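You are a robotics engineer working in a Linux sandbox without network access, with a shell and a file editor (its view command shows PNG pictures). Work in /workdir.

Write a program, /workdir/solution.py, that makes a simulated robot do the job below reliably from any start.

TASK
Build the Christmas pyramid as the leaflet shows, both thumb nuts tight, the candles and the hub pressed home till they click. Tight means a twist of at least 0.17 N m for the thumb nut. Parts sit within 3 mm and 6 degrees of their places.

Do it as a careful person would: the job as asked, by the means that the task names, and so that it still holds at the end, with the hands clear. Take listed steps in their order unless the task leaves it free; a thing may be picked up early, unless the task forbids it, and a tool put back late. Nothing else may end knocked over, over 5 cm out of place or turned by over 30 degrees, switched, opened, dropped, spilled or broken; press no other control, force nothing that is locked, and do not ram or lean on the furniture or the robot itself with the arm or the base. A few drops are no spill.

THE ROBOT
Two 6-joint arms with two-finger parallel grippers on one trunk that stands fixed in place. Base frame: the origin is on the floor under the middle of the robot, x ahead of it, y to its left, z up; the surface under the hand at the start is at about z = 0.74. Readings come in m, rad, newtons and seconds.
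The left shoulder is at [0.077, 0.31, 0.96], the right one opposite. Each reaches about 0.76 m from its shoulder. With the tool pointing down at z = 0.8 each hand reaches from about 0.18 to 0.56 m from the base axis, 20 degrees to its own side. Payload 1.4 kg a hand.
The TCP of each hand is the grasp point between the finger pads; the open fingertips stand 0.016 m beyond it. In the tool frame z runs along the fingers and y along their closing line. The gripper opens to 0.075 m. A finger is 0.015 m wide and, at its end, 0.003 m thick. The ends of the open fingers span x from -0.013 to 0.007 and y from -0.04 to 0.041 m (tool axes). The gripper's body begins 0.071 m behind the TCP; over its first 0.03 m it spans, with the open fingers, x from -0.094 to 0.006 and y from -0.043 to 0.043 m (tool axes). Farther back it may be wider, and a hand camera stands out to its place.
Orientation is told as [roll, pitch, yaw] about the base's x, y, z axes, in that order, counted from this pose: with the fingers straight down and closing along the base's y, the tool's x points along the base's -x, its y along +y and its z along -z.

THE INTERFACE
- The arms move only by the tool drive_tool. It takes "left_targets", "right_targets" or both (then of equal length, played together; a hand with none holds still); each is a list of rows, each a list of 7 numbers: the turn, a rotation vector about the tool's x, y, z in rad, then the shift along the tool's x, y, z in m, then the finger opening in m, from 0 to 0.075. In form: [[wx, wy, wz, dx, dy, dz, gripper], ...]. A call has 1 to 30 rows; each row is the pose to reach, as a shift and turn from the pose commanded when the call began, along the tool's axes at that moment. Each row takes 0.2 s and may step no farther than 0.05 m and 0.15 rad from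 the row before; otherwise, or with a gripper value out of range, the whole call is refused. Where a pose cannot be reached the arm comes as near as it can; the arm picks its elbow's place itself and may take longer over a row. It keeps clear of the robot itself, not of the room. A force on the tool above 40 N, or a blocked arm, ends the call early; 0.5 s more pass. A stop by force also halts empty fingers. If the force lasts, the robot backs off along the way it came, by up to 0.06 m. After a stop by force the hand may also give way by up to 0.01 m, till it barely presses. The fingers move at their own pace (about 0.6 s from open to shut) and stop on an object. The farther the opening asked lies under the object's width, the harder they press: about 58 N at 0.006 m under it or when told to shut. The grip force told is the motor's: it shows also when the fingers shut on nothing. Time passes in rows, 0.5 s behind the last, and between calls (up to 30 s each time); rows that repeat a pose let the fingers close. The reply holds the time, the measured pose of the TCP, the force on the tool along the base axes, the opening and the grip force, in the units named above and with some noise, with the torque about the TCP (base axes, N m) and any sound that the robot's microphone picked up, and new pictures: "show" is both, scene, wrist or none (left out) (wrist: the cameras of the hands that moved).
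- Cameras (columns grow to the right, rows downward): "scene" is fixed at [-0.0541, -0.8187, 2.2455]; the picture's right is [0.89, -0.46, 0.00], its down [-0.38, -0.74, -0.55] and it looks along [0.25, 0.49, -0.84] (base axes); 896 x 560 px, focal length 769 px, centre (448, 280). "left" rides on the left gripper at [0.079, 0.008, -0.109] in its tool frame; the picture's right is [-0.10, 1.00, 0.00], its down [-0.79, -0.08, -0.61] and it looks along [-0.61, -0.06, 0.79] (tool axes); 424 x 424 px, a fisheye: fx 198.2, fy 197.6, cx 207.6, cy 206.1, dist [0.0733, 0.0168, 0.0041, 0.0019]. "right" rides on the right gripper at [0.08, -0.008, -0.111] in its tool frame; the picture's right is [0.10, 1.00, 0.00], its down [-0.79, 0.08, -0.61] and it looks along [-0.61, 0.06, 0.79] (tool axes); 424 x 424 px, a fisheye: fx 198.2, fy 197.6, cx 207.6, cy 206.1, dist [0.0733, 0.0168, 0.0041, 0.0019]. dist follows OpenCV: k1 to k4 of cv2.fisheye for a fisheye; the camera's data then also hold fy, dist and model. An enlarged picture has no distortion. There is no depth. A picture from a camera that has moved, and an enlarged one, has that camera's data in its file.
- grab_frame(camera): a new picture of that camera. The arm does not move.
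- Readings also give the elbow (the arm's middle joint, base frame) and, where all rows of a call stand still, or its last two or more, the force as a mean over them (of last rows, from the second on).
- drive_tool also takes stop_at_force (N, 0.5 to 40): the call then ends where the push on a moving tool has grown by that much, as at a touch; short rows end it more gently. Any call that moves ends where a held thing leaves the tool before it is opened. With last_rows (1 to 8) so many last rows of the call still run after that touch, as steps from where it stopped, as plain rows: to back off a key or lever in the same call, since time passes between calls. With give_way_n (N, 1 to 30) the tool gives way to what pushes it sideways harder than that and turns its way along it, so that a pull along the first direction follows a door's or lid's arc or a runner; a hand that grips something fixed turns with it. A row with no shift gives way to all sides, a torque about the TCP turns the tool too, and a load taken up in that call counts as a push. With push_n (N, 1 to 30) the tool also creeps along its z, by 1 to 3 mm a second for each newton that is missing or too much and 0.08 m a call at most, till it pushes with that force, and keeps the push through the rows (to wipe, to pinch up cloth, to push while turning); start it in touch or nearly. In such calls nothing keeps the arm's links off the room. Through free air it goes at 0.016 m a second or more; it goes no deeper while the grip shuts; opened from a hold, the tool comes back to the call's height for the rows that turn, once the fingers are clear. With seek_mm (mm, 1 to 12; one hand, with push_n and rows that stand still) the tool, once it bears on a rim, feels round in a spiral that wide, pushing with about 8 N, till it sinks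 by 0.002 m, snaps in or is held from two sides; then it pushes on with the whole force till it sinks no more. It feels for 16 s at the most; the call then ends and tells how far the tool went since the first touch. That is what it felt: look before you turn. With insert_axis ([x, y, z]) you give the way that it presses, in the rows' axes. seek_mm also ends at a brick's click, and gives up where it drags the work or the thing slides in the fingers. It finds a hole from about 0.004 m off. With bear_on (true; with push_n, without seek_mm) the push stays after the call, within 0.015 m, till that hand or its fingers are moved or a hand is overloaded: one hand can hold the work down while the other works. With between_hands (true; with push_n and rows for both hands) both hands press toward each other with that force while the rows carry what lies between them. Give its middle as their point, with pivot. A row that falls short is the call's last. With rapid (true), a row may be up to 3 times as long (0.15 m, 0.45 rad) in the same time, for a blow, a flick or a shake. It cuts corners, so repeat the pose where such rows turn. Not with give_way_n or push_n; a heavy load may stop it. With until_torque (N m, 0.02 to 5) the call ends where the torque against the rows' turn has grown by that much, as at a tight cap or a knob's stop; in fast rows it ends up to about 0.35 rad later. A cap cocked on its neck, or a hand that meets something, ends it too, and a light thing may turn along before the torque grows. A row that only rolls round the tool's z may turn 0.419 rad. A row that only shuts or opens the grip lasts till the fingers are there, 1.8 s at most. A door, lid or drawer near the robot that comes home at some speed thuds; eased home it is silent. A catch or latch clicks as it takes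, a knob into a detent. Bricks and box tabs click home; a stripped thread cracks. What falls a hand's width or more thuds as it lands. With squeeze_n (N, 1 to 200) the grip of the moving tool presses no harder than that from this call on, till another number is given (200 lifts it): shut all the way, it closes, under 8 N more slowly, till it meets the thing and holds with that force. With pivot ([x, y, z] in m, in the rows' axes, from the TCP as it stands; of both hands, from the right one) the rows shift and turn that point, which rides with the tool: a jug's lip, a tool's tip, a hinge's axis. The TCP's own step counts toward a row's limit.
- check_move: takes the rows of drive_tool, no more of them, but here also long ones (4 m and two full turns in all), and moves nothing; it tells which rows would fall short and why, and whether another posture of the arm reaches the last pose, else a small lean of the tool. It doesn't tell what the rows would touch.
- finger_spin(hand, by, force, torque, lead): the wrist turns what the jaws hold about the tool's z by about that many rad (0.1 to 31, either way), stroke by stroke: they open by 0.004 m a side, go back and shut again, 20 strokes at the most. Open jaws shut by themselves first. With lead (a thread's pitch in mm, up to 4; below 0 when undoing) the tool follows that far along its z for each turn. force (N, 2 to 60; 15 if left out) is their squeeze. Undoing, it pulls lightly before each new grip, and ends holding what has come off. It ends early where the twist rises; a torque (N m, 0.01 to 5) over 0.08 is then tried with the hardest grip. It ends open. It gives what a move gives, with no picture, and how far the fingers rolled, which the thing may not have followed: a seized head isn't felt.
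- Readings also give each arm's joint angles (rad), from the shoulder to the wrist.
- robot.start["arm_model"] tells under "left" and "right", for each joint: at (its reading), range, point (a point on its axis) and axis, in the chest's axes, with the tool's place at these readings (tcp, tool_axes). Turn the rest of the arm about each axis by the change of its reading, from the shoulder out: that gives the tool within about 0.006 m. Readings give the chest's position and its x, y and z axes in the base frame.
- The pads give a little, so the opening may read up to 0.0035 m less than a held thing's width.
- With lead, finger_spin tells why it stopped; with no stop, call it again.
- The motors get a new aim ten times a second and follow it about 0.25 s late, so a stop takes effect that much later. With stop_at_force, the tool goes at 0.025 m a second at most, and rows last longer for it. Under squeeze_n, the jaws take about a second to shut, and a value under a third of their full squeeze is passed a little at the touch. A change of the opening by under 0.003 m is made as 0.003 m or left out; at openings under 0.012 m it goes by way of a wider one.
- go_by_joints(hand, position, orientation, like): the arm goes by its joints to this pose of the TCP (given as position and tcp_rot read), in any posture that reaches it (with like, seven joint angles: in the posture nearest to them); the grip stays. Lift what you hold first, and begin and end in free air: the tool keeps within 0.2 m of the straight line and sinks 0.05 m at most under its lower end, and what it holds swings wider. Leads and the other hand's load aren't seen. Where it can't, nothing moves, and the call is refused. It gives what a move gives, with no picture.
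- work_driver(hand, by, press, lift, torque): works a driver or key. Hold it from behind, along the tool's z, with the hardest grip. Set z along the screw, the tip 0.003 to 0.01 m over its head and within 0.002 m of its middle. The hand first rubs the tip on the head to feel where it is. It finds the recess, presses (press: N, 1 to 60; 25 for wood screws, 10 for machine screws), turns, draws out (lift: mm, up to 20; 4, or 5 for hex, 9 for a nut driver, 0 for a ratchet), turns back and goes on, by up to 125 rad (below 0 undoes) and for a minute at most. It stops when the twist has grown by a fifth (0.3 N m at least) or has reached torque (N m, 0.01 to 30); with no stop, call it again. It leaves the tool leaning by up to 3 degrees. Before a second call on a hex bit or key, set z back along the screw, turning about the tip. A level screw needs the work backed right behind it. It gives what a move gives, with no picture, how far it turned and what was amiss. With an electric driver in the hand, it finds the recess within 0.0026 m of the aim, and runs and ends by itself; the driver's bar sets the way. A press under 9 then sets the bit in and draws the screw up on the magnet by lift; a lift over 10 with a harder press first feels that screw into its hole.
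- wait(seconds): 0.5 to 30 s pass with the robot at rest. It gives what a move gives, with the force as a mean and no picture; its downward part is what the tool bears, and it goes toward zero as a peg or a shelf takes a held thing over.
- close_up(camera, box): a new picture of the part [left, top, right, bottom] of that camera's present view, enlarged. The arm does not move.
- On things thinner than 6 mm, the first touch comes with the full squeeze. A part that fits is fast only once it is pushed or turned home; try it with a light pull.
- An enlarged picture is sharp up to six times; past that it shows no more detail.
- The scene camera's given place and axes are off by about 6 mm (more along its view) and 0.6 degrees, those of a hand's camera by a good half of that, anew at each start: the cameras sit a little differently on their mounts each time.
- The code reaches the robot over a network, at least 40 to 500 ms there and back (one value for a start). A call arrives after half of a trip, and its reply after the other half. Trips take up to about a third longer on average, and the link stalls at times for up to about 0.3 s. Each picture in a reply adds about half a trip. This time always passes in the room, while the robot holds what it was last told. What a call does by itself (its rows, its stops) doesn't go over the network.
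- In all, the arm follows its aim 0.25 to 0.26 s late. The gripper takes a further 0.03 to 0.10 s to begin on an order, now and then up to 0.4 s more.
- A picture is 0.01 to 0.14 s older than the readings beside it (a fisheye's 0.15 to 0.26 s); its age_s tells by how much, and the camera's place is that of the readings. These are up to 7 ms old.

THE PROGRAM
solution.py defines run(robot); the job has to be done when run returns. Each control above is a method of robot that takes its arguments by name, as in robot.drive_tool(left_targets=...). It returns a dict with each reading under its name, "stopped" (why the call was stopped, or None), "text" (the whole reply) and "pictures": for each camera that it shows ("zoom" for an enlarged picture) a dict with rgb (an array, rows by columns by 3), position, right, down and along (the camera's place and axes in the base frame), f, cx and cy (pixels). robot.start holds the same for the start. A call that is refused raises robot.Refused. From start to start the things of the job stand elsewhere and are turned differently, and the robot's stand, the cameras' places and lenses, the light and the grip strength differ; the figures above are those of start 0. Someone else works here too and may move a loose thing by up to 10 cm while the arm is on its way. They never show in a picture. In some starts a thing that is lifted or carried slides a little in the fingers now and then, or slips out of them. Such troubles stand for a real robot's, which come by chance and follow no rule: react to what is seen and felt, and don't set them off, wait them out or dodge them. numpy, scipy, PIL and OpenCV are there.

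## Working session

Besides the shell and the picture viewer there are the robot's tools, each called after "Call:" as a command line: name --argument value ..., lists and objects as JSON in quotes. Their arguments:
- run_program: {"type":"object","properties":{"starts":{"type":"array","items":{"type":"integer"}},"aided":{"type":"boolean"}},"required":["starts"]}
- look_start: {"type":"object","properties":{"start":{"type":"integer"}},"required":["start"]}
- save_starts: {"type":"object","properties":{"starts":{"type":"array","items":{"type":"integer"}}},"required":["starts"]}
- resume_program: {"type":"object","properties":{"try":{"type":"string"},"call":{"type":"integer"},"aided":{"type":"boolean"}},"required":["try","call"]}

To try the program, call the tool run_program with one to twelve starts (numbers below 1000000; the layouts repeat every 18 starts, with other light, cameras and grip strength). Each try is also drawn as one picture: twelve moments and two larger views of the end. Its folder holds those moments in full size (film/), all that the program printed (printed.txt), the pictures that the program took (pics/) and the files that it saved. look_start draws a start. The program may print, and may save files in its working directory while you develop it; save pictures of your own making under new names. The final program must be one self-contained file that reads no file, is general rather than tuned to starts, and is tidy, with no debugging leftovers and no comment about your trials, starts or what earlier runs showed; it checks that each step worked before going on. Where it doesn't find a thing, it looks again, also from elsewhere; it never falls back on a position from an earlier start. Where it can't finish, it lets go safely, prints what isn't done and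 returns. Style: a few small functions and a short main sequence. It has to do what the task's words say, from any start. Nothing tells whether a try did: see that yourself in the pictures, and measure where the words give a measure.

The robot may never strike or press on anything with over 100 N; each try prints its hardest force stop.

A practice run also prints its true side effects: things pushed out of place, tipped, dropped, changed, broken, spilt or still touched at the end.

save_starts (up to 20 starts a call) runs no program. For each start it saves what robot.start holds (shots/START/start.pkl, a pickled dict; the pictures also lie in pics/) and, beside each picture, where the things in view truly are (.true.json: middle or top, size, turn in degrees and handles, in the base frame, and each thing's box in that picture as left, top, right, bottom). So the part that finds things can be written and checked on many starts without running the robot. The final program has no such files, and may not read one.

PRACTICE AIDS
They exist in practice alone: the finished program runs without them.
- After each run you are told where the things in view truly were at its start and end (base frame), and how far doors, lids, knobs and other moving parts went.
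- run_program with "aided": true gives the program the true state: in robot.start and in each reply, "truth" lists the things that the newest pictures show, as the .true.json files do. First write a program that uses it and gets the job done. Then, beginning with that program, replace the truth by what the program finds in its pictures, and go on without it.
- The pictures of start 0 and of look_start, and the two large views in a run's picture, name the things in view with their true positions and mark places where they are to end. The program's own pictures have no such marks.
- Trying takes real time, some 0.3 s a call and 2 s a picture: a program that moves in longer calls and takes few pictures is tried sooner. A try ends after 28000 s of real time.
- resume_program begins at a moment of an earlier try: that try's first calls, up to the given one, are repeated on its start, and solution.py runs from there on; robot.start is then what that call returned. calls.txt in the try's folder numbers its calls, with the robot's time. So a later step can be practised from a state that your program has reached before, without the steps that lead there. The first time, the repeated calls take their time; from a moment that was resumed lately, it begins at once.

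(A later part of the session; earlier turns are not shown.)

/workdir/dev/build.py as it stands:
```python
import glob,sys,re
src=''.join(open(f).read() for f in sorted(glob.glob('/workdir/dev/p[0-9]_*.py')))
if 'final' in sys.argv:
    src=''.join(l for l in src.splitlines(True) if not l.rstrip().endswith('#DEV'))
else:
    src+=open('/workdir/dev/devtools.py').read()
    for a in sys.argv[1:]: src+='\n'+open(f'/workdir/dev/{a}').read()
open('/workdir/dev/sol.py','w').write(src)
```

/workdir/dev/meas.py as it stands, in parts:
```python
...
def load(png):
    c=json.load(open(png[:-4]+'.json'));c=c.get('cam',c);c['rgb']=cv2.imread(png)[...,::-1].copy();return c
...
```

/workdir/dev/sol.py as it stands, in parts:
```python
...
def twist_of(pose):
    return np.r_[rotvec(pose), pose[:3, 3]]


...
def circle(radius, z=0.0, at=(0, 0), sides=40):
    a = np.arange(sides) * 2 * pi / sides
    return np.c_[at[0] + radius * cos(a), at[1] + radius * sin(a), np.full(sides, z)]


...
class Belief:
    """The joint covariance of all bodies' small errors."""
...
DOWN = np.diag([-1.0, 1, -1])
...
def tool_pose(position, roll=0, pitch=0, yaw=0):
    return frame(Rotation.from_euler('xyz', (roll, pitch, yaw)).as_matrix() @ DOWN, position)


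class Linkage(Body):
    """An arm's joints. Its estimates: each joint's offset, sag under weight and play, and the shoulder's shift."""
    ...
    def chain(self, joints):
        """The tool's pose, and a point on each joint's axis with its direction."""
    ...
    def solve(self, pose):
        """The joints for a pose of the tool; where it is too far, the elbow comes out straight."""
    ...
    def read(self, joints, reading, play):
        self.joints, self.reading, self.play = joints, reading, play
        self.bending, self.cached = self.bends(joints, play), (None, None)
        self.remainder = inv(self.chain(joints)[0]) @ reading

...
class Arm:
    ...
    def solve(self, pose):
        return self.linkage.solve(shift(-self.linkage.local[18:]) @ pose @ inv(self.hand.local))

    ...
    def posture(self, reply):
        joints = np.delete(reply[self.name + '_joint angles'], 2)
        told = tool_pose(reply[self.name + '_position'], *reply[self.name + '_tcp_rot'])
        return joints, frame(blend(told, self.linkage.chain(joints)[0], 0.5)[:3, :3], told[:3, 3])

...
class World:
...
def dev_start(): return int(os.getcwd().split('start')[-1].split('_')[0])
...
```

```bash
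cd /workdir/runs; tail -n +32 010_start10/dev.log | sed 's/\[ */[/g; s/  */ /g' | cut -c1-330
```

```text
35 see v012 boar 0.83/97 s1.3 d2.6/0.3 | boar 0.87/48 s1.8 d2.4/0.2 | base 0.82/214 s1.9 d0.9/0.1 | fing 0.82/50 s1.9 d0.5/0.1 | fing 0.83/51 s1.2 d0.3/0.1 | turn 0.75/97 s0.4 d0.2/0.0 | bar 0.92/77 s1.7 d0.6/0.8 | hub 0.80/61 s2.4 d1.2/0.3 | colu 0.84/40 s1.5 d0.4/0.2 | colu 0.85/39 s0.5 d0.1/0.0 | vane 0.74/76 s2.6 d0.7/0.3 | 
35 travel right 0 [4. 4.]
38 drive r 10 at [503.3 -219.1 984. ] aim-at [4.8 -2.51 -1.57] F [-2.6, -0.9, -1.4] w 20.2 0.1 
38 see v013 boar 0.78/28 s1.0 d2.3/0.2 | boar 0.88/56 s2.5 d2.4/0.2 | base 0.82/83 s1.5 d0.5/0.2 | fing 0.79/46 s1.8 d0.5/0.1 | fing 0.70/53 s1.4 d0.4/0.1 | turn 0.80/30 s1.4 d0.5/0.1 | hub 0.80/121 s2.9 d1.0/0.2 | colu 0.86/44 s0.3 d0.1/0.0 | vane 0.80/90 s5.9 d2.1/1.1 | vane 0.66/105 s1.6 d0.1/0.6 | vane 0.71/104 s0.9 d0.2/0.3
38 travel right 0 [4. 4.]
43 drive r 15 at [357.8 -300.7 976.9] aim-at [-3.22 1.13 1.1 ] F [3.6, -0.4, 0.4] w 20.2 0.0 
43 see v014 boar 0.87/112 s2.1 d2.1/0.1 | base 0.69/100 s1.7 d1.2/0.2 | fing 0.88/45 s1.8 d0.5/0.1 | fing 0.85/52 s1.8 d0.4/0.1 | hub 0.80/73 s1.6 d0.7/0.2 | vane 0.68/100 s1.1 d0.4/0.2 | vane 0.66/97 s0.9 d0.3/0.1 | vane 0.58/87 s0.9 d0.2/0.1 | vane 0.55/86 s2.5 d0.5/0.2 | vane 0.60/77 s0.6 d0.1/0.1 | vane 0.65/79 s1.6 d0.3/0.1
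43 travel right 0 [4. 4.]
46 drive r 9 at [254.1 -419.2 987.4] aim-at [-2.08 -1.99 1.52] F [3.5, -0.1, 0.6] w 20.2 0.0 
46 SAVED call 27 surveyed
46 plan turntable 0.012642640613985349 0.0
46 travel left 3 [4. 3.35]
51 drive l 19 at [534.9 303.6 872. ] aim-at [-1.33 -0.75 -5.13] F [-7.8, -0.6, -0.6] w 19.7 0.0 
51 see v015 turn 0.86/257 s1.2 d2.0/0.3 | fing 0.85/68 s1.8 d0.2/0.1 | fing 0.87/78 s2.6 d0.3/0.1
53 drive l 5 at [533.6 302. 841.2] aim-at [-0.3 -1.58 1.82] F [11.3, 0.4, 0.5] w 19.7 0.1 
53 see v016 turn 0.85/237 s1.5 d1.0/0.3 | fing 0.81/86 s1.1 d0.0/0.1 | fing 0.85/88 s2.8 d0.3/0.2
54 drive l 4 at [533.9 304.2 826.6] aim-at [0.67 1.82 5.15] F [7.1, -0.1, 0.1] w 19.7 0.0 
54 grasp error (0.1 -1.0 2.8 mm | 0.1 0.4 -0.1 deg)
56 drive l 1 {'squeeze_n': 40} at [531.7 304.9 824.3] aim-at [2.87 1.12 7.45] F [-6.7, -0.4, 0.0] w 4.8 50.0 
58 drive l 6 at [532.5 305. 853.6] aim-at [-1.63 0.99 1.15] F [-1.0, -0.2, -1.6] w 4.8 49.8 
58 see v017 turn 0.82/195 s1.1 d1.5/0.4
58 in hand (-1.4 -0.1 -5.4 mm | -0.1 -0.1 0.2 deg)
58 travel left 14 [4. 4.]
65 drive l 28 at [404.4 28.4 862.2] aim-at [-0.25 2.65 -4.91] F [-1.5, 0.4, 0.8] w 4.8 49.7 
65 see v018 base 0.77/159 s3.0 d2.8/0.5 | turn 0.77/142 s0.9 d0.1/0.1
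65 before xyz [2.74 2.35 29.27] tilt [-0.13 -0.68]
67 drive l 4 at [399.6 28.2 852. ] aim-at [0.45 -3.31 6.84] F [2.3, -1.5, -0.4] w 4.8 49.9 
67 see v019 base 0.81/175 s2.6 d1.2/0.2 | turn 0.79/145 s0.7 d0.1/0.0
67 before xyz [-2.64 3.33 18.4 ] tilt [0.75 -0.54]
68 drive l 3 at [399.1 27.6 847.9] aim-at [-0.58 -5.6 3.8 ] F [-3.9, 3.5, -0.6] w 4.8 49.3 
68 see v020 base 0.81/175 s1.2 d0.3/0.1 | turn 0.80/137 s0.5 d0.1/0.0
68 hover xyz [-2.4 2.94 14.5 ] tilt [0.6 -0.47]
68 SAVED call 41 hover turntable
71 drive l 9 at [399.4 26.1 845.9] aim-at [-3.26 -2.31 -15.59] F [1.3, -0.9, 6.2] w 4.8 50.0 
71 told xyz [-0.89 1.05 12.5 ] tilt [0.07 -0.09]
71 see v021 base 0.81/176 s0.8 d1.5/0.1 | turn 0.83/140 s1.4 d0.3/1.0
71 seen xyz [-1.54 1.89 13.43] tilt [0.81 0.5 ]
82 drive l 2 {'push_n': 10, 'seek_mm': 4, 'insert_axis': [-0.01, 0.0, 1.0]} at [400.9 23.4 837.1] aim-at [-7.4 2.5 -6.26] F [1.2, 0.1, 0.2] w 4.8 49.8 stopped in row 2 (left hand): it sank and bears again, or is held from two sides; the commanded pose is now the measured one the left tool went since the first touch: [0.0011, -0.
82 see v022 base 0.81/184 s0.5 d1.0/0.1 | turn 0.84/144 s0.2 d0.3/0.4
82 sought xyz [-0.78 0.24 3.92] tilt [1.09 0.35]
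86 drive l 15 {'push_n': 4} at [401.7 22.8 836.2] aim-at [-0.8 0.6 0.9] F [3.8, -3.4, 6.7] w 4.8 49.9 
86 told xyz [0.11 -0.37 3. ] tilt [0.84 0.52]
86 see v023 base 0.81/189 s0.5 d0.5/0.1 | turn 0.83/130 s0.1 d0.1/0.2
86 pushed xyz [-0.04 -0.3 3.62] tilt [1.03 0.31]
87 drive l 1 at [404.4 20.4 834.3] aim-at [-2.7 2.4 1.9] F [2.6, -0.7, 2.9] w 19.8 0.1 
90 drive l 7 at [404.1 22. 857.5] aim-at [1.16 -1.97 24.06] F [0.9, 0.1, -1.9] w 19.8 0.0 
90 see v024 base 0.79/185 s2.2 d1.7/0.0 | turn 0.85/185 s0.9 d0.6/1.3
90 left xyz [0.24 -0.16 3.89] tilt [-0.26 0.11]
90 SAVED call 50 done turntable
90 plan candle 0.05024460833708034 0.0
90 travel left 2 [4. 4.]
94 drive l 17 at [417.9 305.2 817.5] aim-at [1.68 -0.78 0.6 ] F [0.3, 0.2, 1.2] w 25.8 0.0 
94 see v025 cand 0.80/74 s2.0 d2.9/0.4 | fing 0.69/62 s2.3 d0.3/0.1 | fing 0.65/61 s2.4 d0.2/0.1
96 drive l 4 at [416.9 301.8 793.9] aim-at [0.39 -2.73 -0.67] F [3.3, 1.2, -0.4] w 25.8 0.0 
96 see v026 cand 0.68/77 s1.8 d0.8/0.3 | fing 0.69/64 s2.4 d0.3/0.1 | fing 0.62/63 s1.3 d0.1/0.1
98 drive l 4 at [418.3 301.4 780.5] aim-at [-0.63 -1.18 -1.32] F [0.2, 0.4, 2.0] w 25.8 0.0 
98 grasp error (2.5 0.6 4.0 mm | 0.0 0.2 0.0 deg)
100 drive l 1 {'squeeze_n': 40} at [417.5 301.4 778.6] aim-at [0.17 -1.18 0.58] F [0.8, 0.2, 2.0] w 10.8 34.8 
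102 drive l 6 at [414.2 301.5 799.7] aim-at [6.48 -1.31 14.8 ] F [-0.4, 1.8, -1.8] w 10.8 34.7 
102 see v027 cand 0.60/56 s1.6 d1.3/1.9
102 in hand (-2.7 0.1 -6.9 mm | 0.2 -2.4 0.2 deg)
102 travel left 1 [4. 4.]
105 drive l 13 at [399. 88.6 816. ] aim-at [-0.41 -2.88 -0.22] F [-3.2, 3.1, 0.9] w 10.8 35.3 
105 see v028 base 0.74/139 s0.5 d0.5/0.2 | cand 0.71/45 s1.0 d0.1/0.1
105 before xyz [-4.14 1.59 27.64] tilt [0.45 -0.33]
107 drive l 4 at [404.3 87.2 811. ] aim-at [1.88 -2.94 0.26] F [-3.3, 2.7, 0.9] w 10.8 34.5 
107 see v029 base 0.76/140 s1.6 d0.7/0.1 | cand 0.70/46 s0.4 d0.1/0.1
107 before xyz [0.42 -0.59 22.57] tilt [-0.27 -0.01]
109 drive l 4 at [403. 88. 800.6] aim-at [-1.68 2.12 -1.74] F [2.9, -2.2, 0.5] w 10.8 35.2 
109 see v030 base 0.74/137 s1.4 d0.6/0.1 | cand 0.54/44 s1.2 d0.2/0.1
109 hover xyz [-1.26 0.21 12.43] tilt [-0.02 -0.11]
109 SAVED call 64 hover candle
112 drive l 7 at [403.9 88.2 794.2] aim-at [-1.05 1.49 -6.55] F [2.4, -1.8, 6.1] w 10.8 34.5 
112 told xyz [-0.68 -0.17 5.99] tilt [0.03 -0.06]
112 see v031 base 0.77/137 s0.6 d0.8/0.3 | cand 0.56/26 s0.4 d0.5/0.3
112 seen xyz [-1.41 0.52 6.44] tilt [0.34 0.12]
116 drive l 15 {'push_n': 20} at [403.5 87.9 790.3] aim-at [-0.65 1.79 -2.65] F [-0.7, -0.6, 19.7] w 10.8 34.3 heard: snap
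116 told xyz [-1.94 -0.4 2.52] tilt [0.58 0.81]
116 see v032 base 0.75/141 s1.9 d3.0/0.1 | cand 0.55/23 s0.4 d0.8/0.7
116 pushed xyz [-1.68 0.81 5.57] tilt [0.44 0.28]
117 drive l 1 at [403.2 88. 772.8] aim-at [0.3 -0.1 17.5] F [0.3, 0.7, 0.0] w 25.8 0.6 stopped in row 1 (left hand): the force on the tool passed its limit at 40 N (the readings are from after the stop); the commanded pose is now the measured one stops so far: 1, the hardest at 40 N stopped in row 1 (left hand): the force on the
119 drive l 6 at [405.2 89.7 789.2] aim-at [4.07 -0.54 30.05] F [-0.2, -0.3, -2.6] w 25.8 0.0 stops so far: 1, the hardest at 40 N
119 see v033 base 0.78/139 s4.3 d2.8/0.7 | cand 0.60/69 s1.7 d3.5/1.6
119 left xyz [0.55 1.38 2.77] tilt [0.38 -1.01]
119 SAVED call 71 done candle
119 plan column 0.035045807631887194 0.0
119 travel left 1 [-0.57 4. ]
122 drive l 11 at [490.2 201. 858.9] aim-at [1.92 1.05 1.24] F [-5.6, 1.2, 0.7] w 33.8 0.0 stops so far: 1, the hardest at 40 N
122 see v034 colu 0.72/93 s1.9 d2.6/0.1 | fing 0.86/41 s2.3 d0.3/0.0 | fing 0.75/46 s2.4 d0.2/0.1
124 drive l 4 at [488.2 198.4 837.2] aim-at [1.71 -4.06 7.41] F [4.3, -0.7, 1.0] w 33.8 0.0 stops so far: 1, the hardest at 40 N
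124 see v035 colu 0.68/95 s1.9 d1.1/0.1 | fing 0.74/63 s1.7 d0.3/0.1 | fing 0.69/57 s2.2 d0.2/0.1
126 drive l 3 at [488.3 196.6 824.6] aim-at [-0.22 -3.99 -1.58] F [-1.6, 1.8, 1.3] w 33.8 0.1 stops so far: 1, the hardest at 40 N
126 grasp error (2.9 0.2 3.7 mm | -0.1 0.5 0.1 deg)
127 drive l 1 {'squeeze_n': 40} at [488.2 196.5 824.6] aim-at [-0.12 -3.89 -1.58] F [-0.5, 1.1, 2.6] w 18.6 39.2 stops so far: 1, the hardest at 40 N
129 drive l 6 at [486.7 195.8 845.7] aim-at [2.29 -2.75 16.3 ] F [5.2, -1.2, -1.2] w 18.6 39.4 stops so far: 1, the hardest at 40 N
129 see v036 colu 0.73/90 s1.1 d0.6/1.2
129 in hand (-2.4 -0.1 -3.2 mm | -0.2 -1.6 0.1 deg)
129 travel left 2 [4. 4.]
134 drive l 17 at [334.7 29.6 956.7] aim-at [-0.7 0.88 0.23] F [2.0, -0.5, 1.7] w 18.6 39.7 stops so far: 1, the hardest at 40 N
134 see v037 base 0.80/186 s1.3 d1.8/0.3 | colu 0.75/82 s1.1 d0.5/0.1
134 before xyz [-3.11 2.37 122.56] tilt [1.01 -0.71]
135 drive l 3 at [335.4 28.7 947. ] aim-at [1.5 -1.68 9.59] F [3.1, -1.4, 0.4] w 18.6 39.9 stops so far: 1, the hardest at 40 N
135 see v038 base 0.79/197 s1.2 d0.6/0.1 | colu 0.76/81 s0.6 d0.2/0.2
135 before xyz [-2.57 1.15 112.46] tilt [0.94 -0.75]
137 drive l 3 at [336.2 29.5 944.1] aim-at [2.13 -0.53 4.98] F [3.6, -3.2, 3.9] w 18.5 40.0 stops so far: 1, the hardest at 40 N
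137 see v039 base 0.80/195 s1.7 d0.9/0.1 | colu 0.75/81 s1.7 d0.2/0.1
137 hover xyz [-2.58 1.19 109.55] tilt [0.53 -0.42]
137 SAVED call 85 hover column
139 drive l 8 at [335.6 31.4 943.6] aim-at [4.52 -1.07 -6.49] F [2.4, -2.9, 7.6] w 18.4 39.0 stops so far: 1, the hardest at 40 N
139 told xyz [-3.23 1.98 109.07] tilt [-0.07 0.03]
139 see v040 base 0.80/193 s0.6 d1.0/0.2 | colu 0.75/82 s1.0 d0.8/1.0
139 seen xyz [-3.08 1.74 109.26] tilt [-0.34 0.81]
157 drive l 2 {'push_n': 10, 'seek_mm': 4, 'insert_axis': [-0.03, 0.0, 1.0]} at [335.8 26.9 939.9] aim-at [3.3 4.5 -2.56] F [1.7, -2.1, 11.4] w 17.8 35.2 the left tool went since the first touch: [0.0008, -0.0042, -0.0033] stops so far: 1, the hardest at 40 N
157 see v041 base 0.80/203 s0.7 d1.1/0.2 | colu 0.72/78 s2.8 d3.9/4.7
157 sought xyz [-2.28 -0.32 108.89] tilt [-0.28 -2.55]
160 drive l 18 {'stop_at_force': 20} at [323.3 54.1 915.2] aim-at [14.49 -21.85 -80.74] F [0.4, -0.5, 0.6] w 16.0 46.2 stopped in row 11 (left hand): the force on the tool changed by as much as was asked; the commanded pose now lies on the row's line, as far along as the tool got stops so far: 1, the hardest at 40 N stopped in r
164 drive l 15 {'push_n': 4} at [324. 52.9 914.6] aim-at [-0.7 1.2 0.6] F [2.9, -3.6, 6.8] w 16.0 45.6 stops so far: 1, the hardest at 40 N
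164 told xyz [-18.03 24.86 84.3 ] tilt [2.59 -5.76]
164 see v042 base 0.82/175 s2.5 d5.2/4.0 | colu 0.43/66 s3.2 d5.9/3.6
164 pushed xyz [-15.07 21.58 83.75] tilt [3.02 -5.69]
166 drive l 1 at [327.1 49.2 910. ] aim-at [-3.1 3.7 4.6] F [-0.7, -1.1, 1.2] w 34.0 0.1 stops so far: 1, the hardest at 40 N
168 drive l 7 at [330. 41.8 940.8] aim-at [-3.93 3.49 11.14] F [2.4, -1.3, 0.2] w 34.0 0.0 stops so far: 1, the hardest at 40 N
168 see v043 base 0.81/185 s1.3 d1.5/0.3 | colu 0.27/114 s2.5 d5.8/5.1
168 left xyz [-15.1 21.56 83.49] tilt [2.98 -5.68]
168 SAVED call 95 done column
168 travel left 1 [2.54 4. ]
173 drive l 21 at [256.6 423.5 979.2] aim-at [4.7 -0.3 2.47] F [1.1, -0.6, 1.2] w 34.0 0.0 stops so far: 1, the hardest at 40 N
```

```bash
cd /workdir
ls runs/007_start4 runs/008_start4; cat > dev/x2.py <<'E'
def run(robot):
    w=World(robot);rng=np.random.default_rng(dev_start());log=[]
    A=w.arms;aim={a:a.aim for a in A}
    def go(paths,tag,**k):
        kw={}
        for a,path in zip(A,paths):
            poses=[a.linkage.chain(q)[0] for q in path]
            kw[a.name+'_targets']=[[*map(float,twist_of(inv(aim[a])@p)),.02] for p in poses];aim[a]=poses[-1]
        r=robot.drive_tool(**kw,**k)
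        for a,path in zip(A,paths):
            j,P=a.posture(r);log.append(dict(arm=a.name,tag=tag,path=np.array(path),q=a.linkage.solve(P),j=j,P=P,F=np.r_[r[a.name+'_wrist_torque'],r[a.name+'_force']],t=r['t'],text=r['text']))
        return r
    home=[tool_pose((.36,.2*a.side,.96),0,-.2,rng.uniform(-1,1)) for a in A]
    q0=[a.linkage.solve(p) for a,p in zip(A,home)]
    for a,p in zip(A,home):
        r=robot.go_by_joints(hand=a.name,position=p[:3,3].tolist(),orientation=Rotation.from_matrix(p[:3,:3]@DOWN).as_euler('xyz').tolist());aim[a]=p;print(r['text'][-300:],r['t'])
    cur=[q.copy() for q in q0]
    for i in range(220):
        n=rng.choice([1,2,4,8]);mode=i//20%2
        if mode==0: new=[q+rng.uniform(-1,1,6)*.045 for q in q0]
        else: new=[np.clip(c+rng.normal(0,1,6)*.012*(rng.random(6)<.6),q-.05,q+.05) for c,q in zip(cur,q0)]
        go([np.linspace(c,q,n+1)[1:] for c,q in zip(cur,new)],'r');cur=new
    pickle.dump(log,open('log.pkl','wb'))
E
cd dev; python3 build.py x2.py && cp sol.py ../solution.py
```

```text
runs/007_start4:
calls.txt
film
film.png
log.pkl
pics
printed.txt
solution.py

runs/008_start4:
calls.txt
film
film.png
log.pkl
pics
printed.txt
solution.py
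```

Call:
run_program --starts '[21,28]'

```text
start 21: the program crashed; ended at 32 s after 22 calls; force stops 0; side effects: none; picture: runs/011_start21/film.png
truly, at the start (base frame, m): pyramid base middle [0.418, 0.013, 0.802], turned -91.0 degrees; turntable middle [0.535, 0.305, 0.813], turned -90.0 degrees; column middle [0.497, 0.2, 0.789], turned -90.0 degrees; column middle [0.563, 0.2, 0.789], turned -90.0 degrees; cross bar middle [0.331, 0.363, 0.761], turned -76.0 degrees; vane middle [0.339, -0.137, 0.762], turned -112.0 degrees; vane middle [0.334, -0.273, 0.762], turned -96.0 degrees; vane middle [0.412, -0.178, 0.762], turned -96.0 degrees; vane middle [0.402, -0.28, 0.762], turned -96.0 degrees; vane middle [0.48, -0.185, 0.762], turned -96.0 degrees; vane middle [0.47, -0.287, 0.762], turned -96.0 degrees; thumb nut middle [0.541, -0.148, 0.768], turned -141.0 degrees; battery candle middle [0.425, 0.3, 0.776], turned -90.0 degrees; thumb nut middle [0.586, -0.209, 0.768], turned -104.0 degrees; battery candle middle [0.425, 0.22, 0.776], turned -90.0 degrees; vane hub middle [0.574, -0.314, 0.781], turned -110.0 degrees
truly, at the end (base frame, m): pyramid base middle [0.418, 0.013, 0.802], turned -91.0 degrees; turntable middle [0.535, 0.305, 0.813], turned -90.0 degrees; column middle [0.497, 0.2, 0.789], turned -90.0 degrees; column middle [0.563, 0.2, 0.789], turned -90.0 degrees; cross bar middle [0.331, 0.363, 0.761], turned -76.0 degrees; vane middle [0.339, -0.137, 0.762], turned -112.0 degrees; vane middle [0.334, -0.273, 0.762], turned -96.0 degrees; vane middle [0.412, -0.178, 0.762], turned -96.0 degrees; vane middle [0.402, -0.28, 0.762], turned -96.0 degrees; vane middle [0.48, -0.185, 0.762], turned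 -96.0 degrees; vane middle [0.47, -0.287, 0.762], turned -96.0 degrees; thumb nut middle [0.541, -0.148, 0.768], turned -141.0 degrees; battery candle middle [0.425, 0.3, 0.776], turned -90.0 degrees; thumb nut middle [0.586, -0.209, 0.768], turned -104.0 degrees; battery candle middle [0.425, 0.22, 0.776], turned -90.0 degrees; vane hub middle [0.574, -0.314, 0.781], turned -110.0 degrees
orque: [0.03, 0.03, 0.03]
right_gripper_width: 0.0749
right_gripper_force: 0.1
right_joint angles: [-0.641, 0.086, 0.0, 1.614, 1.436, 1.576, -0.639]
right_elbow: [0.094, -0.3249, 1.2229]
chest position: [0.0, 0.0001, 0.96]
chest axes: [[1.0, 0.0, 0.0001], [0.0, 1.0, -0.0001], [-0.0001, 0.0001, 1.0]] 1.2
ht_wrist_torque: [0.07, 0.09, 0.06]
right_gripper_width: 0.0749
right_gripper_force: 0.1
right_joint angles: [0.314, 0.145, 0.0, 1.71, 1.075, 1.581, 0.103]
right_elbow: [0.115, -0.2821, 1.2208]
chest position: [0.0, 0.0001, 0.96]
chest axes: [[1.0, 0.0001, 0.0], [-0.0001, 1.0, 0.0], [0.0, 0.0, 1.0]] 2.7
Traceback (most recent call last):
  File "solution.py", line 1116, in run
    go([np.linspace(c,q,n+1)[1:] for c,q in zip(cur,new)],'r');cur=new
    ~~^^^^^^^^^^^^^^^^^^^^^^^^^^^^^^^^^^^^^^^^^^^^^^^^^^^^^^^^
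  File "solution.py", line 1103, in go
    r=robot.drive_tool(**kw,**k)
Refused: row 1 steps farther than a row can; nothing moved

start 28: the program crashed; ended at 226 s after 168 calls; force stops 0; side effects: none; picture: runs/011_start28/film.png
truly, at the start (base frame, m): pyramid base middle [0.403, 0.032, 0.802], turned -3.0 degrees; turntable middle [0.531, 0.304, 0.813], turned -92.0 degrees; column middle [0.49, 0.2, 0.789], turned -92.0 degrees; column middle [0.556, 0.199, 0.789], turned -92.0 degrees; cross bar middle [0.332, 0.231, 0.761], turned -108.0 degrees; vane middle [0.355, -0.153, 0.762], turned -90.0 degrees; vane middle [0.364, -0.275, 0.762], turned -89.0 degrees; vane middle [0.43, -0.171, 0.762], turned -89.0 degrees; vane middle [0.432, -0.273, 0.762], turned -89.0 degrees; vane middle [0.497, -0.169, 0.762], turned -89.0 degrees; vane middle [0.5, -0.271, 0.762], turned -89.0 degrees; thumb nut middle [0.587, -0.117, 0.768], turned -67.0 degrees; battery candle middle [0.421, 0.302, 0.776], turned -92.0 degrees; thumb nut middle [0.596, -0.17, 0.768], turned -53.0 degrees; battery candle middle [0.419, 0.222, 0.776], turned -92.0 degrees; vane hub middle [0.574, -0.313, 0.781], turned -144.0 degrees
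truly, at the end (base frame, m): pyramid base middle [0.403, 0.032, 0.802], turned -3.0 degrees; turntable middle [0.531, 0.304, 0.813], turned -92.0 degrees; column middle [0.49, 0.2, 0.789], turned -92.0 degrees; column middle [0.556, 0.199, 0.789], turned -92.0 degrees; cross bar middle [0.332, 0.231, 0.761], turned -108.0 degrees; vane middle [0.355, -0.153, 0.762], turned -90.0 degrees; vane middle [0.364, -0.275, 0.762], turned -89.0 degrees; vane middle [0.43, -0.171, 0.762], turned -89.0 degrees; vane middle [0.432, -0.273, 0.762], turned -89.0 degrees; vane middle [0.497, -0.169, 0.762], turned -89.0 degrees; vane middle [0.5, -0.271, 0.762], turned -89.0 degrees; thumb nut middle [0.587, -0.117, 0.768], turned -67.0 degrees; battery candle middle [0.421, 0.302, 0.776], turned -92.0 degrees; thumb nut middle [0.596, -0.17, 0.768], turned -53.0 degrees; battery candle middle [0.419, 0.222, 0.776], turned -92.0 degrees; vane hub middle [0.574, -0.313, 0.781], turned -144.0 degrees
]
right_wrist_torque: [0.01, 0.01, 0.02]
right_gripper_width: 0.075
right_gripper_force: 0.0
right_joint angles: [-0.627, 0.087, 0.0, 1.681, 1.365, 1.571, -0.621]
right_elbow: [0.095, -0.325, 1.223]
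chest position: [-0.0001, -0.0, 0.96]
chest axes: [[1.0, 0.0, 0.0], [0.0, 1.0, 0.0], [0.0, 0.0, 1.0]] 1.0
wrist_torque: [-0.01, 0.09, 0.02]
right_gripper_width: 0.075
right_gripper_force: 0.1
right_joint angles: [0.333, 0.143, 0.0, 1.716, 1.091, 1.492, -0.433]
right_elbow: [0.115, -0.281, 1.2209]
chest position: [-0.0001, -0.0, 0.96]
chest axes: [[1.0, 0.0001, 0.0], [-0.0001, 1.0, 0.0], [0.0, 0.0, 1.0]] 2.4
Traceback (most recent call last):
  File "solution.py", line 1116, in run
    go([np.linspace(c,q,n+1)[1:] for c,q in zip(cur,new)],'r');cur=new
    ~~^^^^^^^^^^^^^^^^^^^^^^^^^^^^^^^^^^^^^^^^^^^^^^^^^^^^^^^^
  File "solution.py", line 1103, in go
    r=robot.drive_tool(**kw,**k)
Refused: row 1 steps farther than a row can; nothing moved
```

```bash
cd /workdir/dev; python3 - <<'E'
s=open('x2.py').read()
s=s.replace(";print(r['text'][-300:],r['t'])","").replace("range(220)","range(300)").replace("n=rng.choice([1,2,4,8]);mode=i//20%2","mode=i//20%2;n=rng.choice([1,2,4,8] if mode else [3,5,8])")
s=s.replace(";cur=new\n    pickle",";cur=new\n        if i%20==19: pickle")
open('x2.py','w').write(s)
E
python3 build.py x2.py && cp sol.py ../solution.py
```

```text
(no output)
```

Call:
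run_program --starts '[28]'

```text
start 28: the program ran to its end; ended at 454 s after 302 calls; force stops 0; side effects: none; picture: runs/012_start28/film.png
truly, at the start (base frame, m): pyramid base middle [0.403, 0.032, 0.802], turned -3.0 degrees; turntable middle [0.531, 0.304, 0.813], turned -92.0 degrees; column middle [0.49, 0.2, 0.789], turned -92.0 degrees; column middle [0.556, 0.199, 0.789], turned -92.0 degrees; cross bar middle [0.332, 0.231, 0.761], turned -108.0 degrees; vane middle [0.355, -0.153, 0.762], turned -90.0 degrees; vane middle [0.364, -0.275, 0.762], turned -89.0 degrees; vane middle [0.43, -0.171, 0.762], turned -89.0 degrees; vane middle [0.432, -0.273, 0.762], turned -89.0 degrees; vane middle [0.497, -0.169, 0.762], turned -89.0 degrees; vane middle [0.5, -0.271, 0.762], turned -89.0 degrees; thumb nut middle [0.587, -0.117, 0.768], turned -67.0 degrees; battery candle middle [0.421, 0.302, 0.776], turned -92.0 degrees; thumb nut middle [0.596, -0.17, 0.768], turned -53.0 degrees; battery candle middle [0.419, 0.222, 0.776], turned -92.0 degrees; vane hub middle [0.574, -0.313, 0.781], turned -144.0 degrees
truly, at the end (base frame, m): pyramid base middle [0.403, 0.032, 0.802], turned -3.0 degrees; turntable middle [0.531, 0.304, 0.813], turned -92.0 degrees; column middle [0.49, 0.2, 0.789], turned -92.0 degrees; column middle [0.556, 0.199, 0.789], turned -92.0 degrees; cross bar middle [0.332, 0.231, 0.761], turned -108.0 degrees; vane middle [0.355, -0.153, 0.762], turned -90.0 degrees; vane middle [0.364, -0.275, 0.762], turned -89.0 degrees; vane middle [0.43, -0.171, 0.762], turned -89.0 degrees; vane middle [0.432, -0.273, 0.762], turned -89.0 degrees; vane middle [0.497, -0.169, 0.762], turned -89.0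 degrees; vane middle [0.5, -0.271, 0.762], turned -89.0 degrees; thumb nut middle [0.587, -0.117, 0.768], turned -67.0 degrees; battery candle middle [0.421, 0.302, 0.776], turned -92.0 degrees; thumb nut middle [0.596, -0.17, 0.768], turned -53.0 degrees; battery candle middle [0.419, 0.222, 0.776], turned -92.0 degrees; vane hub middle [0.574, -0.313, 0.781], turned -144.0 degrees
```

```bash
cd /workdir/dev; export PYTHONPATH=$PYTHONPATH:/workdir/dev; cat > /tmp/t2.py <<'E'
from sol import *
import matplotlib
E
python3 -c "import matplotlib" ; cat > /tmp/t2.py <<'E'
from sol import *
L=pickle.load(open('/workdir/runs/012_start28/log.pkl','rb'))
im=np.full((900,1800,3),255,'u1')
for row,(h,s) in enumerate((('left',1),('right',-1))):
    lk=Linkage(Belief(),s,np.array([0,0,.96]));E=[e for e in L if e['arm']==h]
    q=np.array([e['q'] for e in E]);c=np.array([e['path'][-1] for e in E]);n=np.array([len(e['path']) for e in E])
    tau=[]
    for e in E:
        T,P,A=lk.chain(e['q']);tau.append(A@e['F'][:3]+np.cross(A,T[:3,3]-P)@e['F'][3:])
    tau=np.array(tau);lead=c-q
    for j in range(6):
        k=np.polyfit(lead[:,j],tau[:,j],1);print(h,j,'K',k,'res',np.std(tau[:,j]-np.polyval(k,lead[:,j])).round(3))
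        if row==0:
          pre=c[1:,j]-q[:-1,j];post=lead[1:,j]
          x0=300*j+150
          for r_,(xs,ys,sx,sy) in enumerate([(pre,post,1.8e3,5e3),(pre,q[1:,j]-q[:-1,j],4e3,5e3),(lead[:,j],tau[:,j]/tau[:,j].std()*.01,4e3,5e3)]):
            y0=150+300*r_
            for g in range(-8,9): cv2.line(im,(x0-140,int(y0+g*.01*sy)),(x0+140,int(y0+g*.01*sy)),(220,)*3 if g else (0,0,0)) if abs(g)<3 else 0;cv2.line(im,(int(x0+g*.01*sx),y0-140),(int(x0+g*.01*sx),y0+140),(220,)*3 if g else (0,0,0)) if abs(g*.01*sx)<145 else 0
            for x,y,m in zip(xs,ys,n[1:]):
                if abs(x*sx)<145 and abs(y*sy)<145: cv2.circle(im,(int(x0+x*sx),int(y0-y*sy)),2,(0,0,255) if m<=2 else (0,160,0) if m<8 else (255,0,0),-1)
cv2.imwrite('/tmp/m.png',im)
E
python3 /tmp/t2.py
```

```text
left 0 K [-28.99   0.02] res 0.189
left 1 K [-6.52  0.1 ] res 0.423
left 2 K [-87.85   0.03] res 0.821
left 3 K [-0.7   0.04] res 0.693
left 4 K [-6.17  0.01] res 0.125
left 5 K [-6.31 -0.  ] res 0.114
right 0 K [-24.55   0.03] res 0.206
right 1 K [-1.1   0.09] res 0.467
right 2 K [-94.45  -0.01] res 0.863
right 3 K [-8.5  -0.05] res 0.761
right 4 K [-6.09 -0.  ] res 0.125
right 5 K [-6.89  0.  ] res 0.079Traceback (most recent call last):
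  File "<string>", line 1, in <module>
    import matplotlib
ModuleNotFoundError: No module named 'matplotlib'
```

View /tmp/m.png

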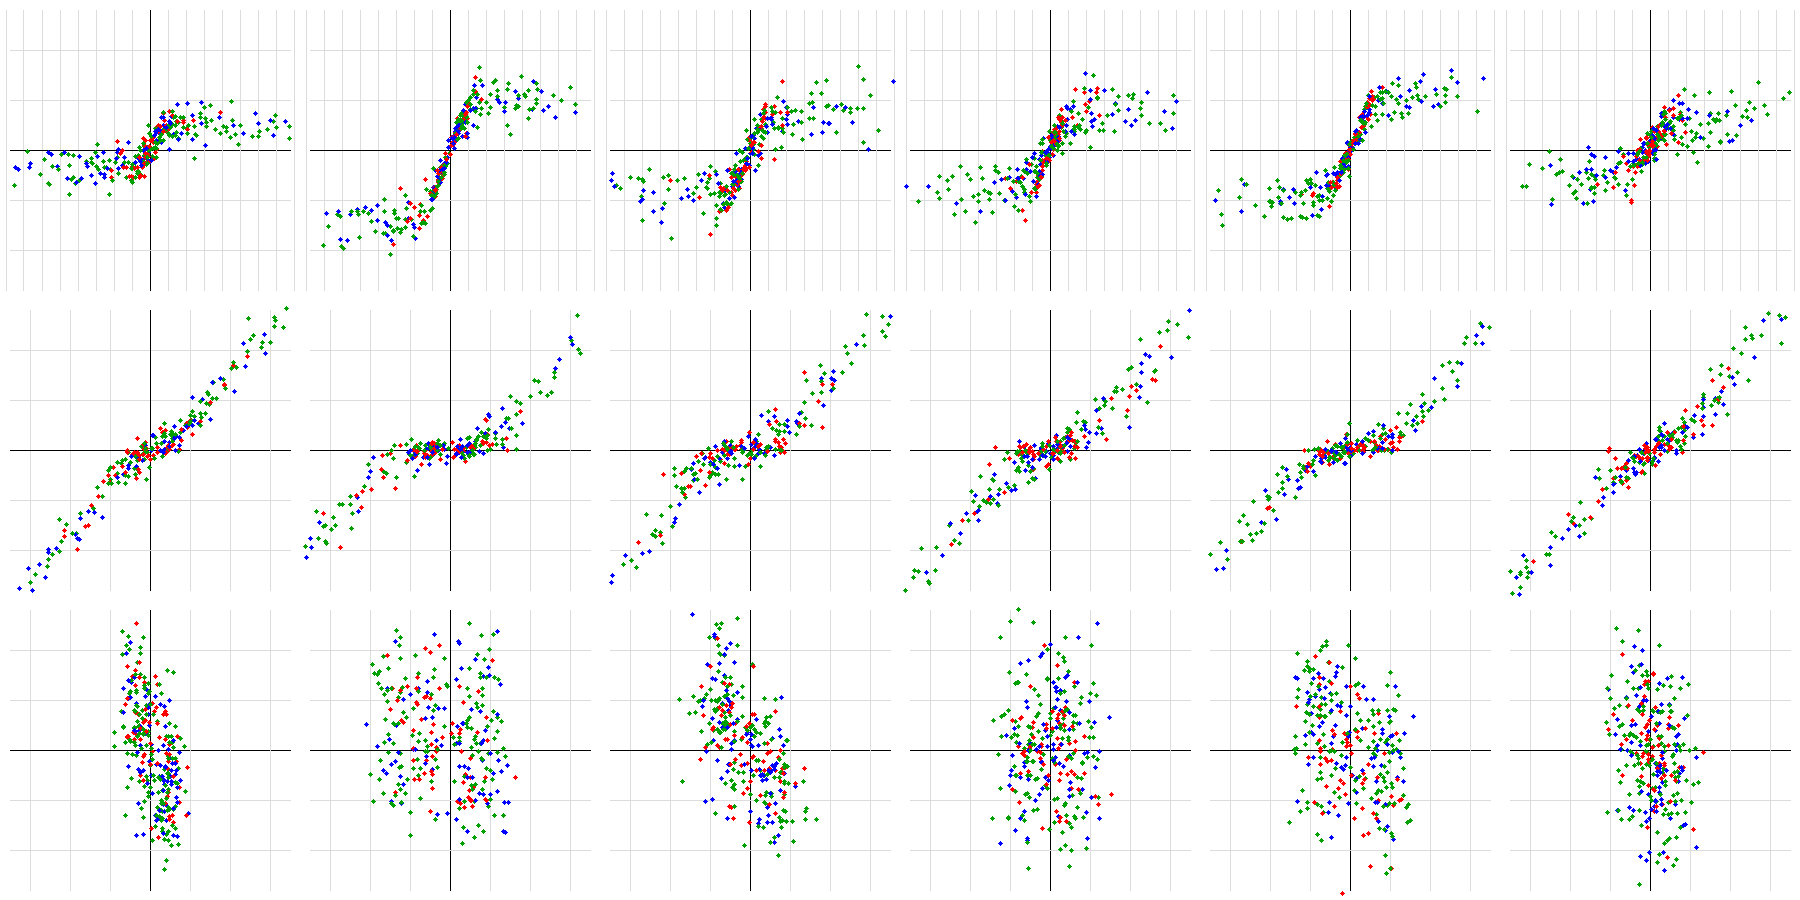

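```bash
cd /workdir/dev; export PYTHONPATH=$PYTHONPATH:/workdir/dev; cat > /tmp/t2.py <<'E'
from sol import *
L=pickle.load(open('/workdir/runs/012_start28/log.pkl','rb'))
im=np.full((900,1800,3),255,'u1')
for row,(h,s) in enumerate((('left',1),('right',-1))):
    lk=Linkage(Belief(),s,np.array([0,0,.96]));E=[e for e in L if e['arm']==h]
    def refine(e):
        q=e['j'];T,P,A=lk.chain(q);J=np.cross(A,T[:3,3]-P).T;r=(e['P']-T)[:3,3]
        return q+J.T@np.linalg.solve(J@J.T+np.eye(3)*(.1/.55)**2,r)
    q=np.array([refine(e) for e in E]);c=np.array([e['path'][-1] for e in E]);n=np.array([len(e['path']) for e in E])[1:]
    pre=c[1:]-q[:-1];post=(c-q)[1:];dq=np.diff(q,axis=0);R=[]
    for j in range(6):
        up,dn=pre[:,j]>.02,pre[:,j]<-.02;lo,hi=post[dn,j].mean(),post[up,j].mean();st=(pre[:,j]>lo*.5)&(pre[:,j]<hi*.5)
        R.append(post[:,j]-np.clip(pre[:,j],lo,hi))
        print(h,j,'lag %.1f(%.1f) %.1f(%.1f) stuck sd %.2f slope %.2f'%(lo*1e3,post[dn,j].std()*1e3,hi*1e3,post[up,j].std()*1e3,dq[st,j].std()*1e3,np.polyfit(pre[st,j],dq[st,j],1)[0]),'autocorr %.2f'%np.corrcoef(R[-1][1:],R[-1][:-1])[0,1])
        x0=300*j+150
        for r_,(xs,ys,sx,sy) in enumerate([(pre[:,j],dq[:,j],5e3,8e3),(q[1:,j]-q[:,j].mean(),R[-1],3e3,1.5e4)][:2-row]):
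            y0=150+300*(r_+2*row)
            for g in range(-8,9): cv2.line(im,(x0-140,int(y0+g*.01*sy)),(x0+140,int(y0+g*.01*sy)),(220,)*3 if g else (0,0,0)) if abs(g*.01*sy)<151 else 0;cv2.line(im,(int(x0+g*.01*sx),y0-140),(int(x0+g*.01*sx),y0+140),(220,)*3 if g else (0,0,0)) if abs(g*.01*sx)<145 else 0
            for x,y,m in zip(xs,ys,n):
                if abs(x*sx)<145 and abs(y*sy)<145: cv2.circle(im,(int(x0+x*sx),int(y0-y*sy)),2,(0,0,255) if m<=2 else (0,160,0) if m<8 else (255,0,0),-1)
    R=np.array(R).T;T,P,A=lk.chain(q[0]);J=np.cross(A,T[:3,3]-P).T;print('cart sd',(R@J.T).std(0)*1e3);print(np.corrcoef(R.T))
cv2.imwrite('/tmp/m.png',im)
E
python3 /tmp/t2.py
```

```text
left 0 lag -3.8(2.2) 4.8(2.2) stuck sd 1.84 slope 0.33 autocorr 0.09
left 1 lag -13.9(2.8) 10.3(2.5) stuck sd 0.75 slope 0.03 autocorr 0.09
left 2 lag -8.5(3.1) 7.1(3.3) stuck sd 1.95 slope 0.41 autocorr 0.04
left 3 lag -7.9(2.7) 8.3(3.1) stuck sd 1.34 slope 0.30 autocorr -0.02
left 4 lag -9.9(2.4) 10.6(2.5) stuck sd 1.46 slope 0.20 autocorr -0.05
left 5 lag -5.8(2.8) 5.7(3.6) stuck sd 1.83 slope 0.49 autocorr 0.02
cart sd [0.78 0.72 0.71]
[[ 1.    0.   -0.08 -0.04  0.29  0.38]
 [ 0.    1.   -0.43  0.24  0.04  0.12]
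 [-0.08 -0.43  1.   -0.31 -0.09 -0.12]
 [-0.04  0.24 -0.31  1.    0.14  0.1 ]
 [ 0.29  0.04 -0.09  0.14  1.    0.17]
 [ 0.38  0.12 -0.12  0.1   0.17  1.  ]]
right 0 lag -3.4(2.3) 5.6(2.4) stuck sd 1.68 slope 0.55 autocorr 0.16
right 1 lag -14.4(3.1) 9.6(3.1) stuck sd 1.15 slope 0.14 autocorr -0.06
right 2 lag -10.2(3.7) 8.3(4.1) stuck sd 1.38 slope 0.16 autocorr -0.01
right 3 lag -10.2(3.7) 9.4(3.1) stuck sd 1.62 slope 0.29 autocorr -0.02
right 4 lag -8.7(2.4) 10.9(2.4) stuck sd 1.73 slope 0.06 autocorr -0.11
right 5 lag -7.4(2.5) 8.8(2.5) stuck sd 1.13 slope 0.22 autocorr -0.07
cart sd [0.76 0.68 0.7 ]
[[ 1.    0.06 -0.1  -0.03  0.41  0.28]
 [ 0.06  1.   -0.48  0.32  0.1  -0.06]
 [-0.1  -0.48  1.   -0.44 -0.13  0.01]
 [-0.03  0.32 -0.44  1.    0.1  -0.06]
 [ 0.41  0.1  -0.13  0.1   1.    0.19]
 [ 0.28 -0.06  0.01 -0.06  0.19  1.  ]]
```

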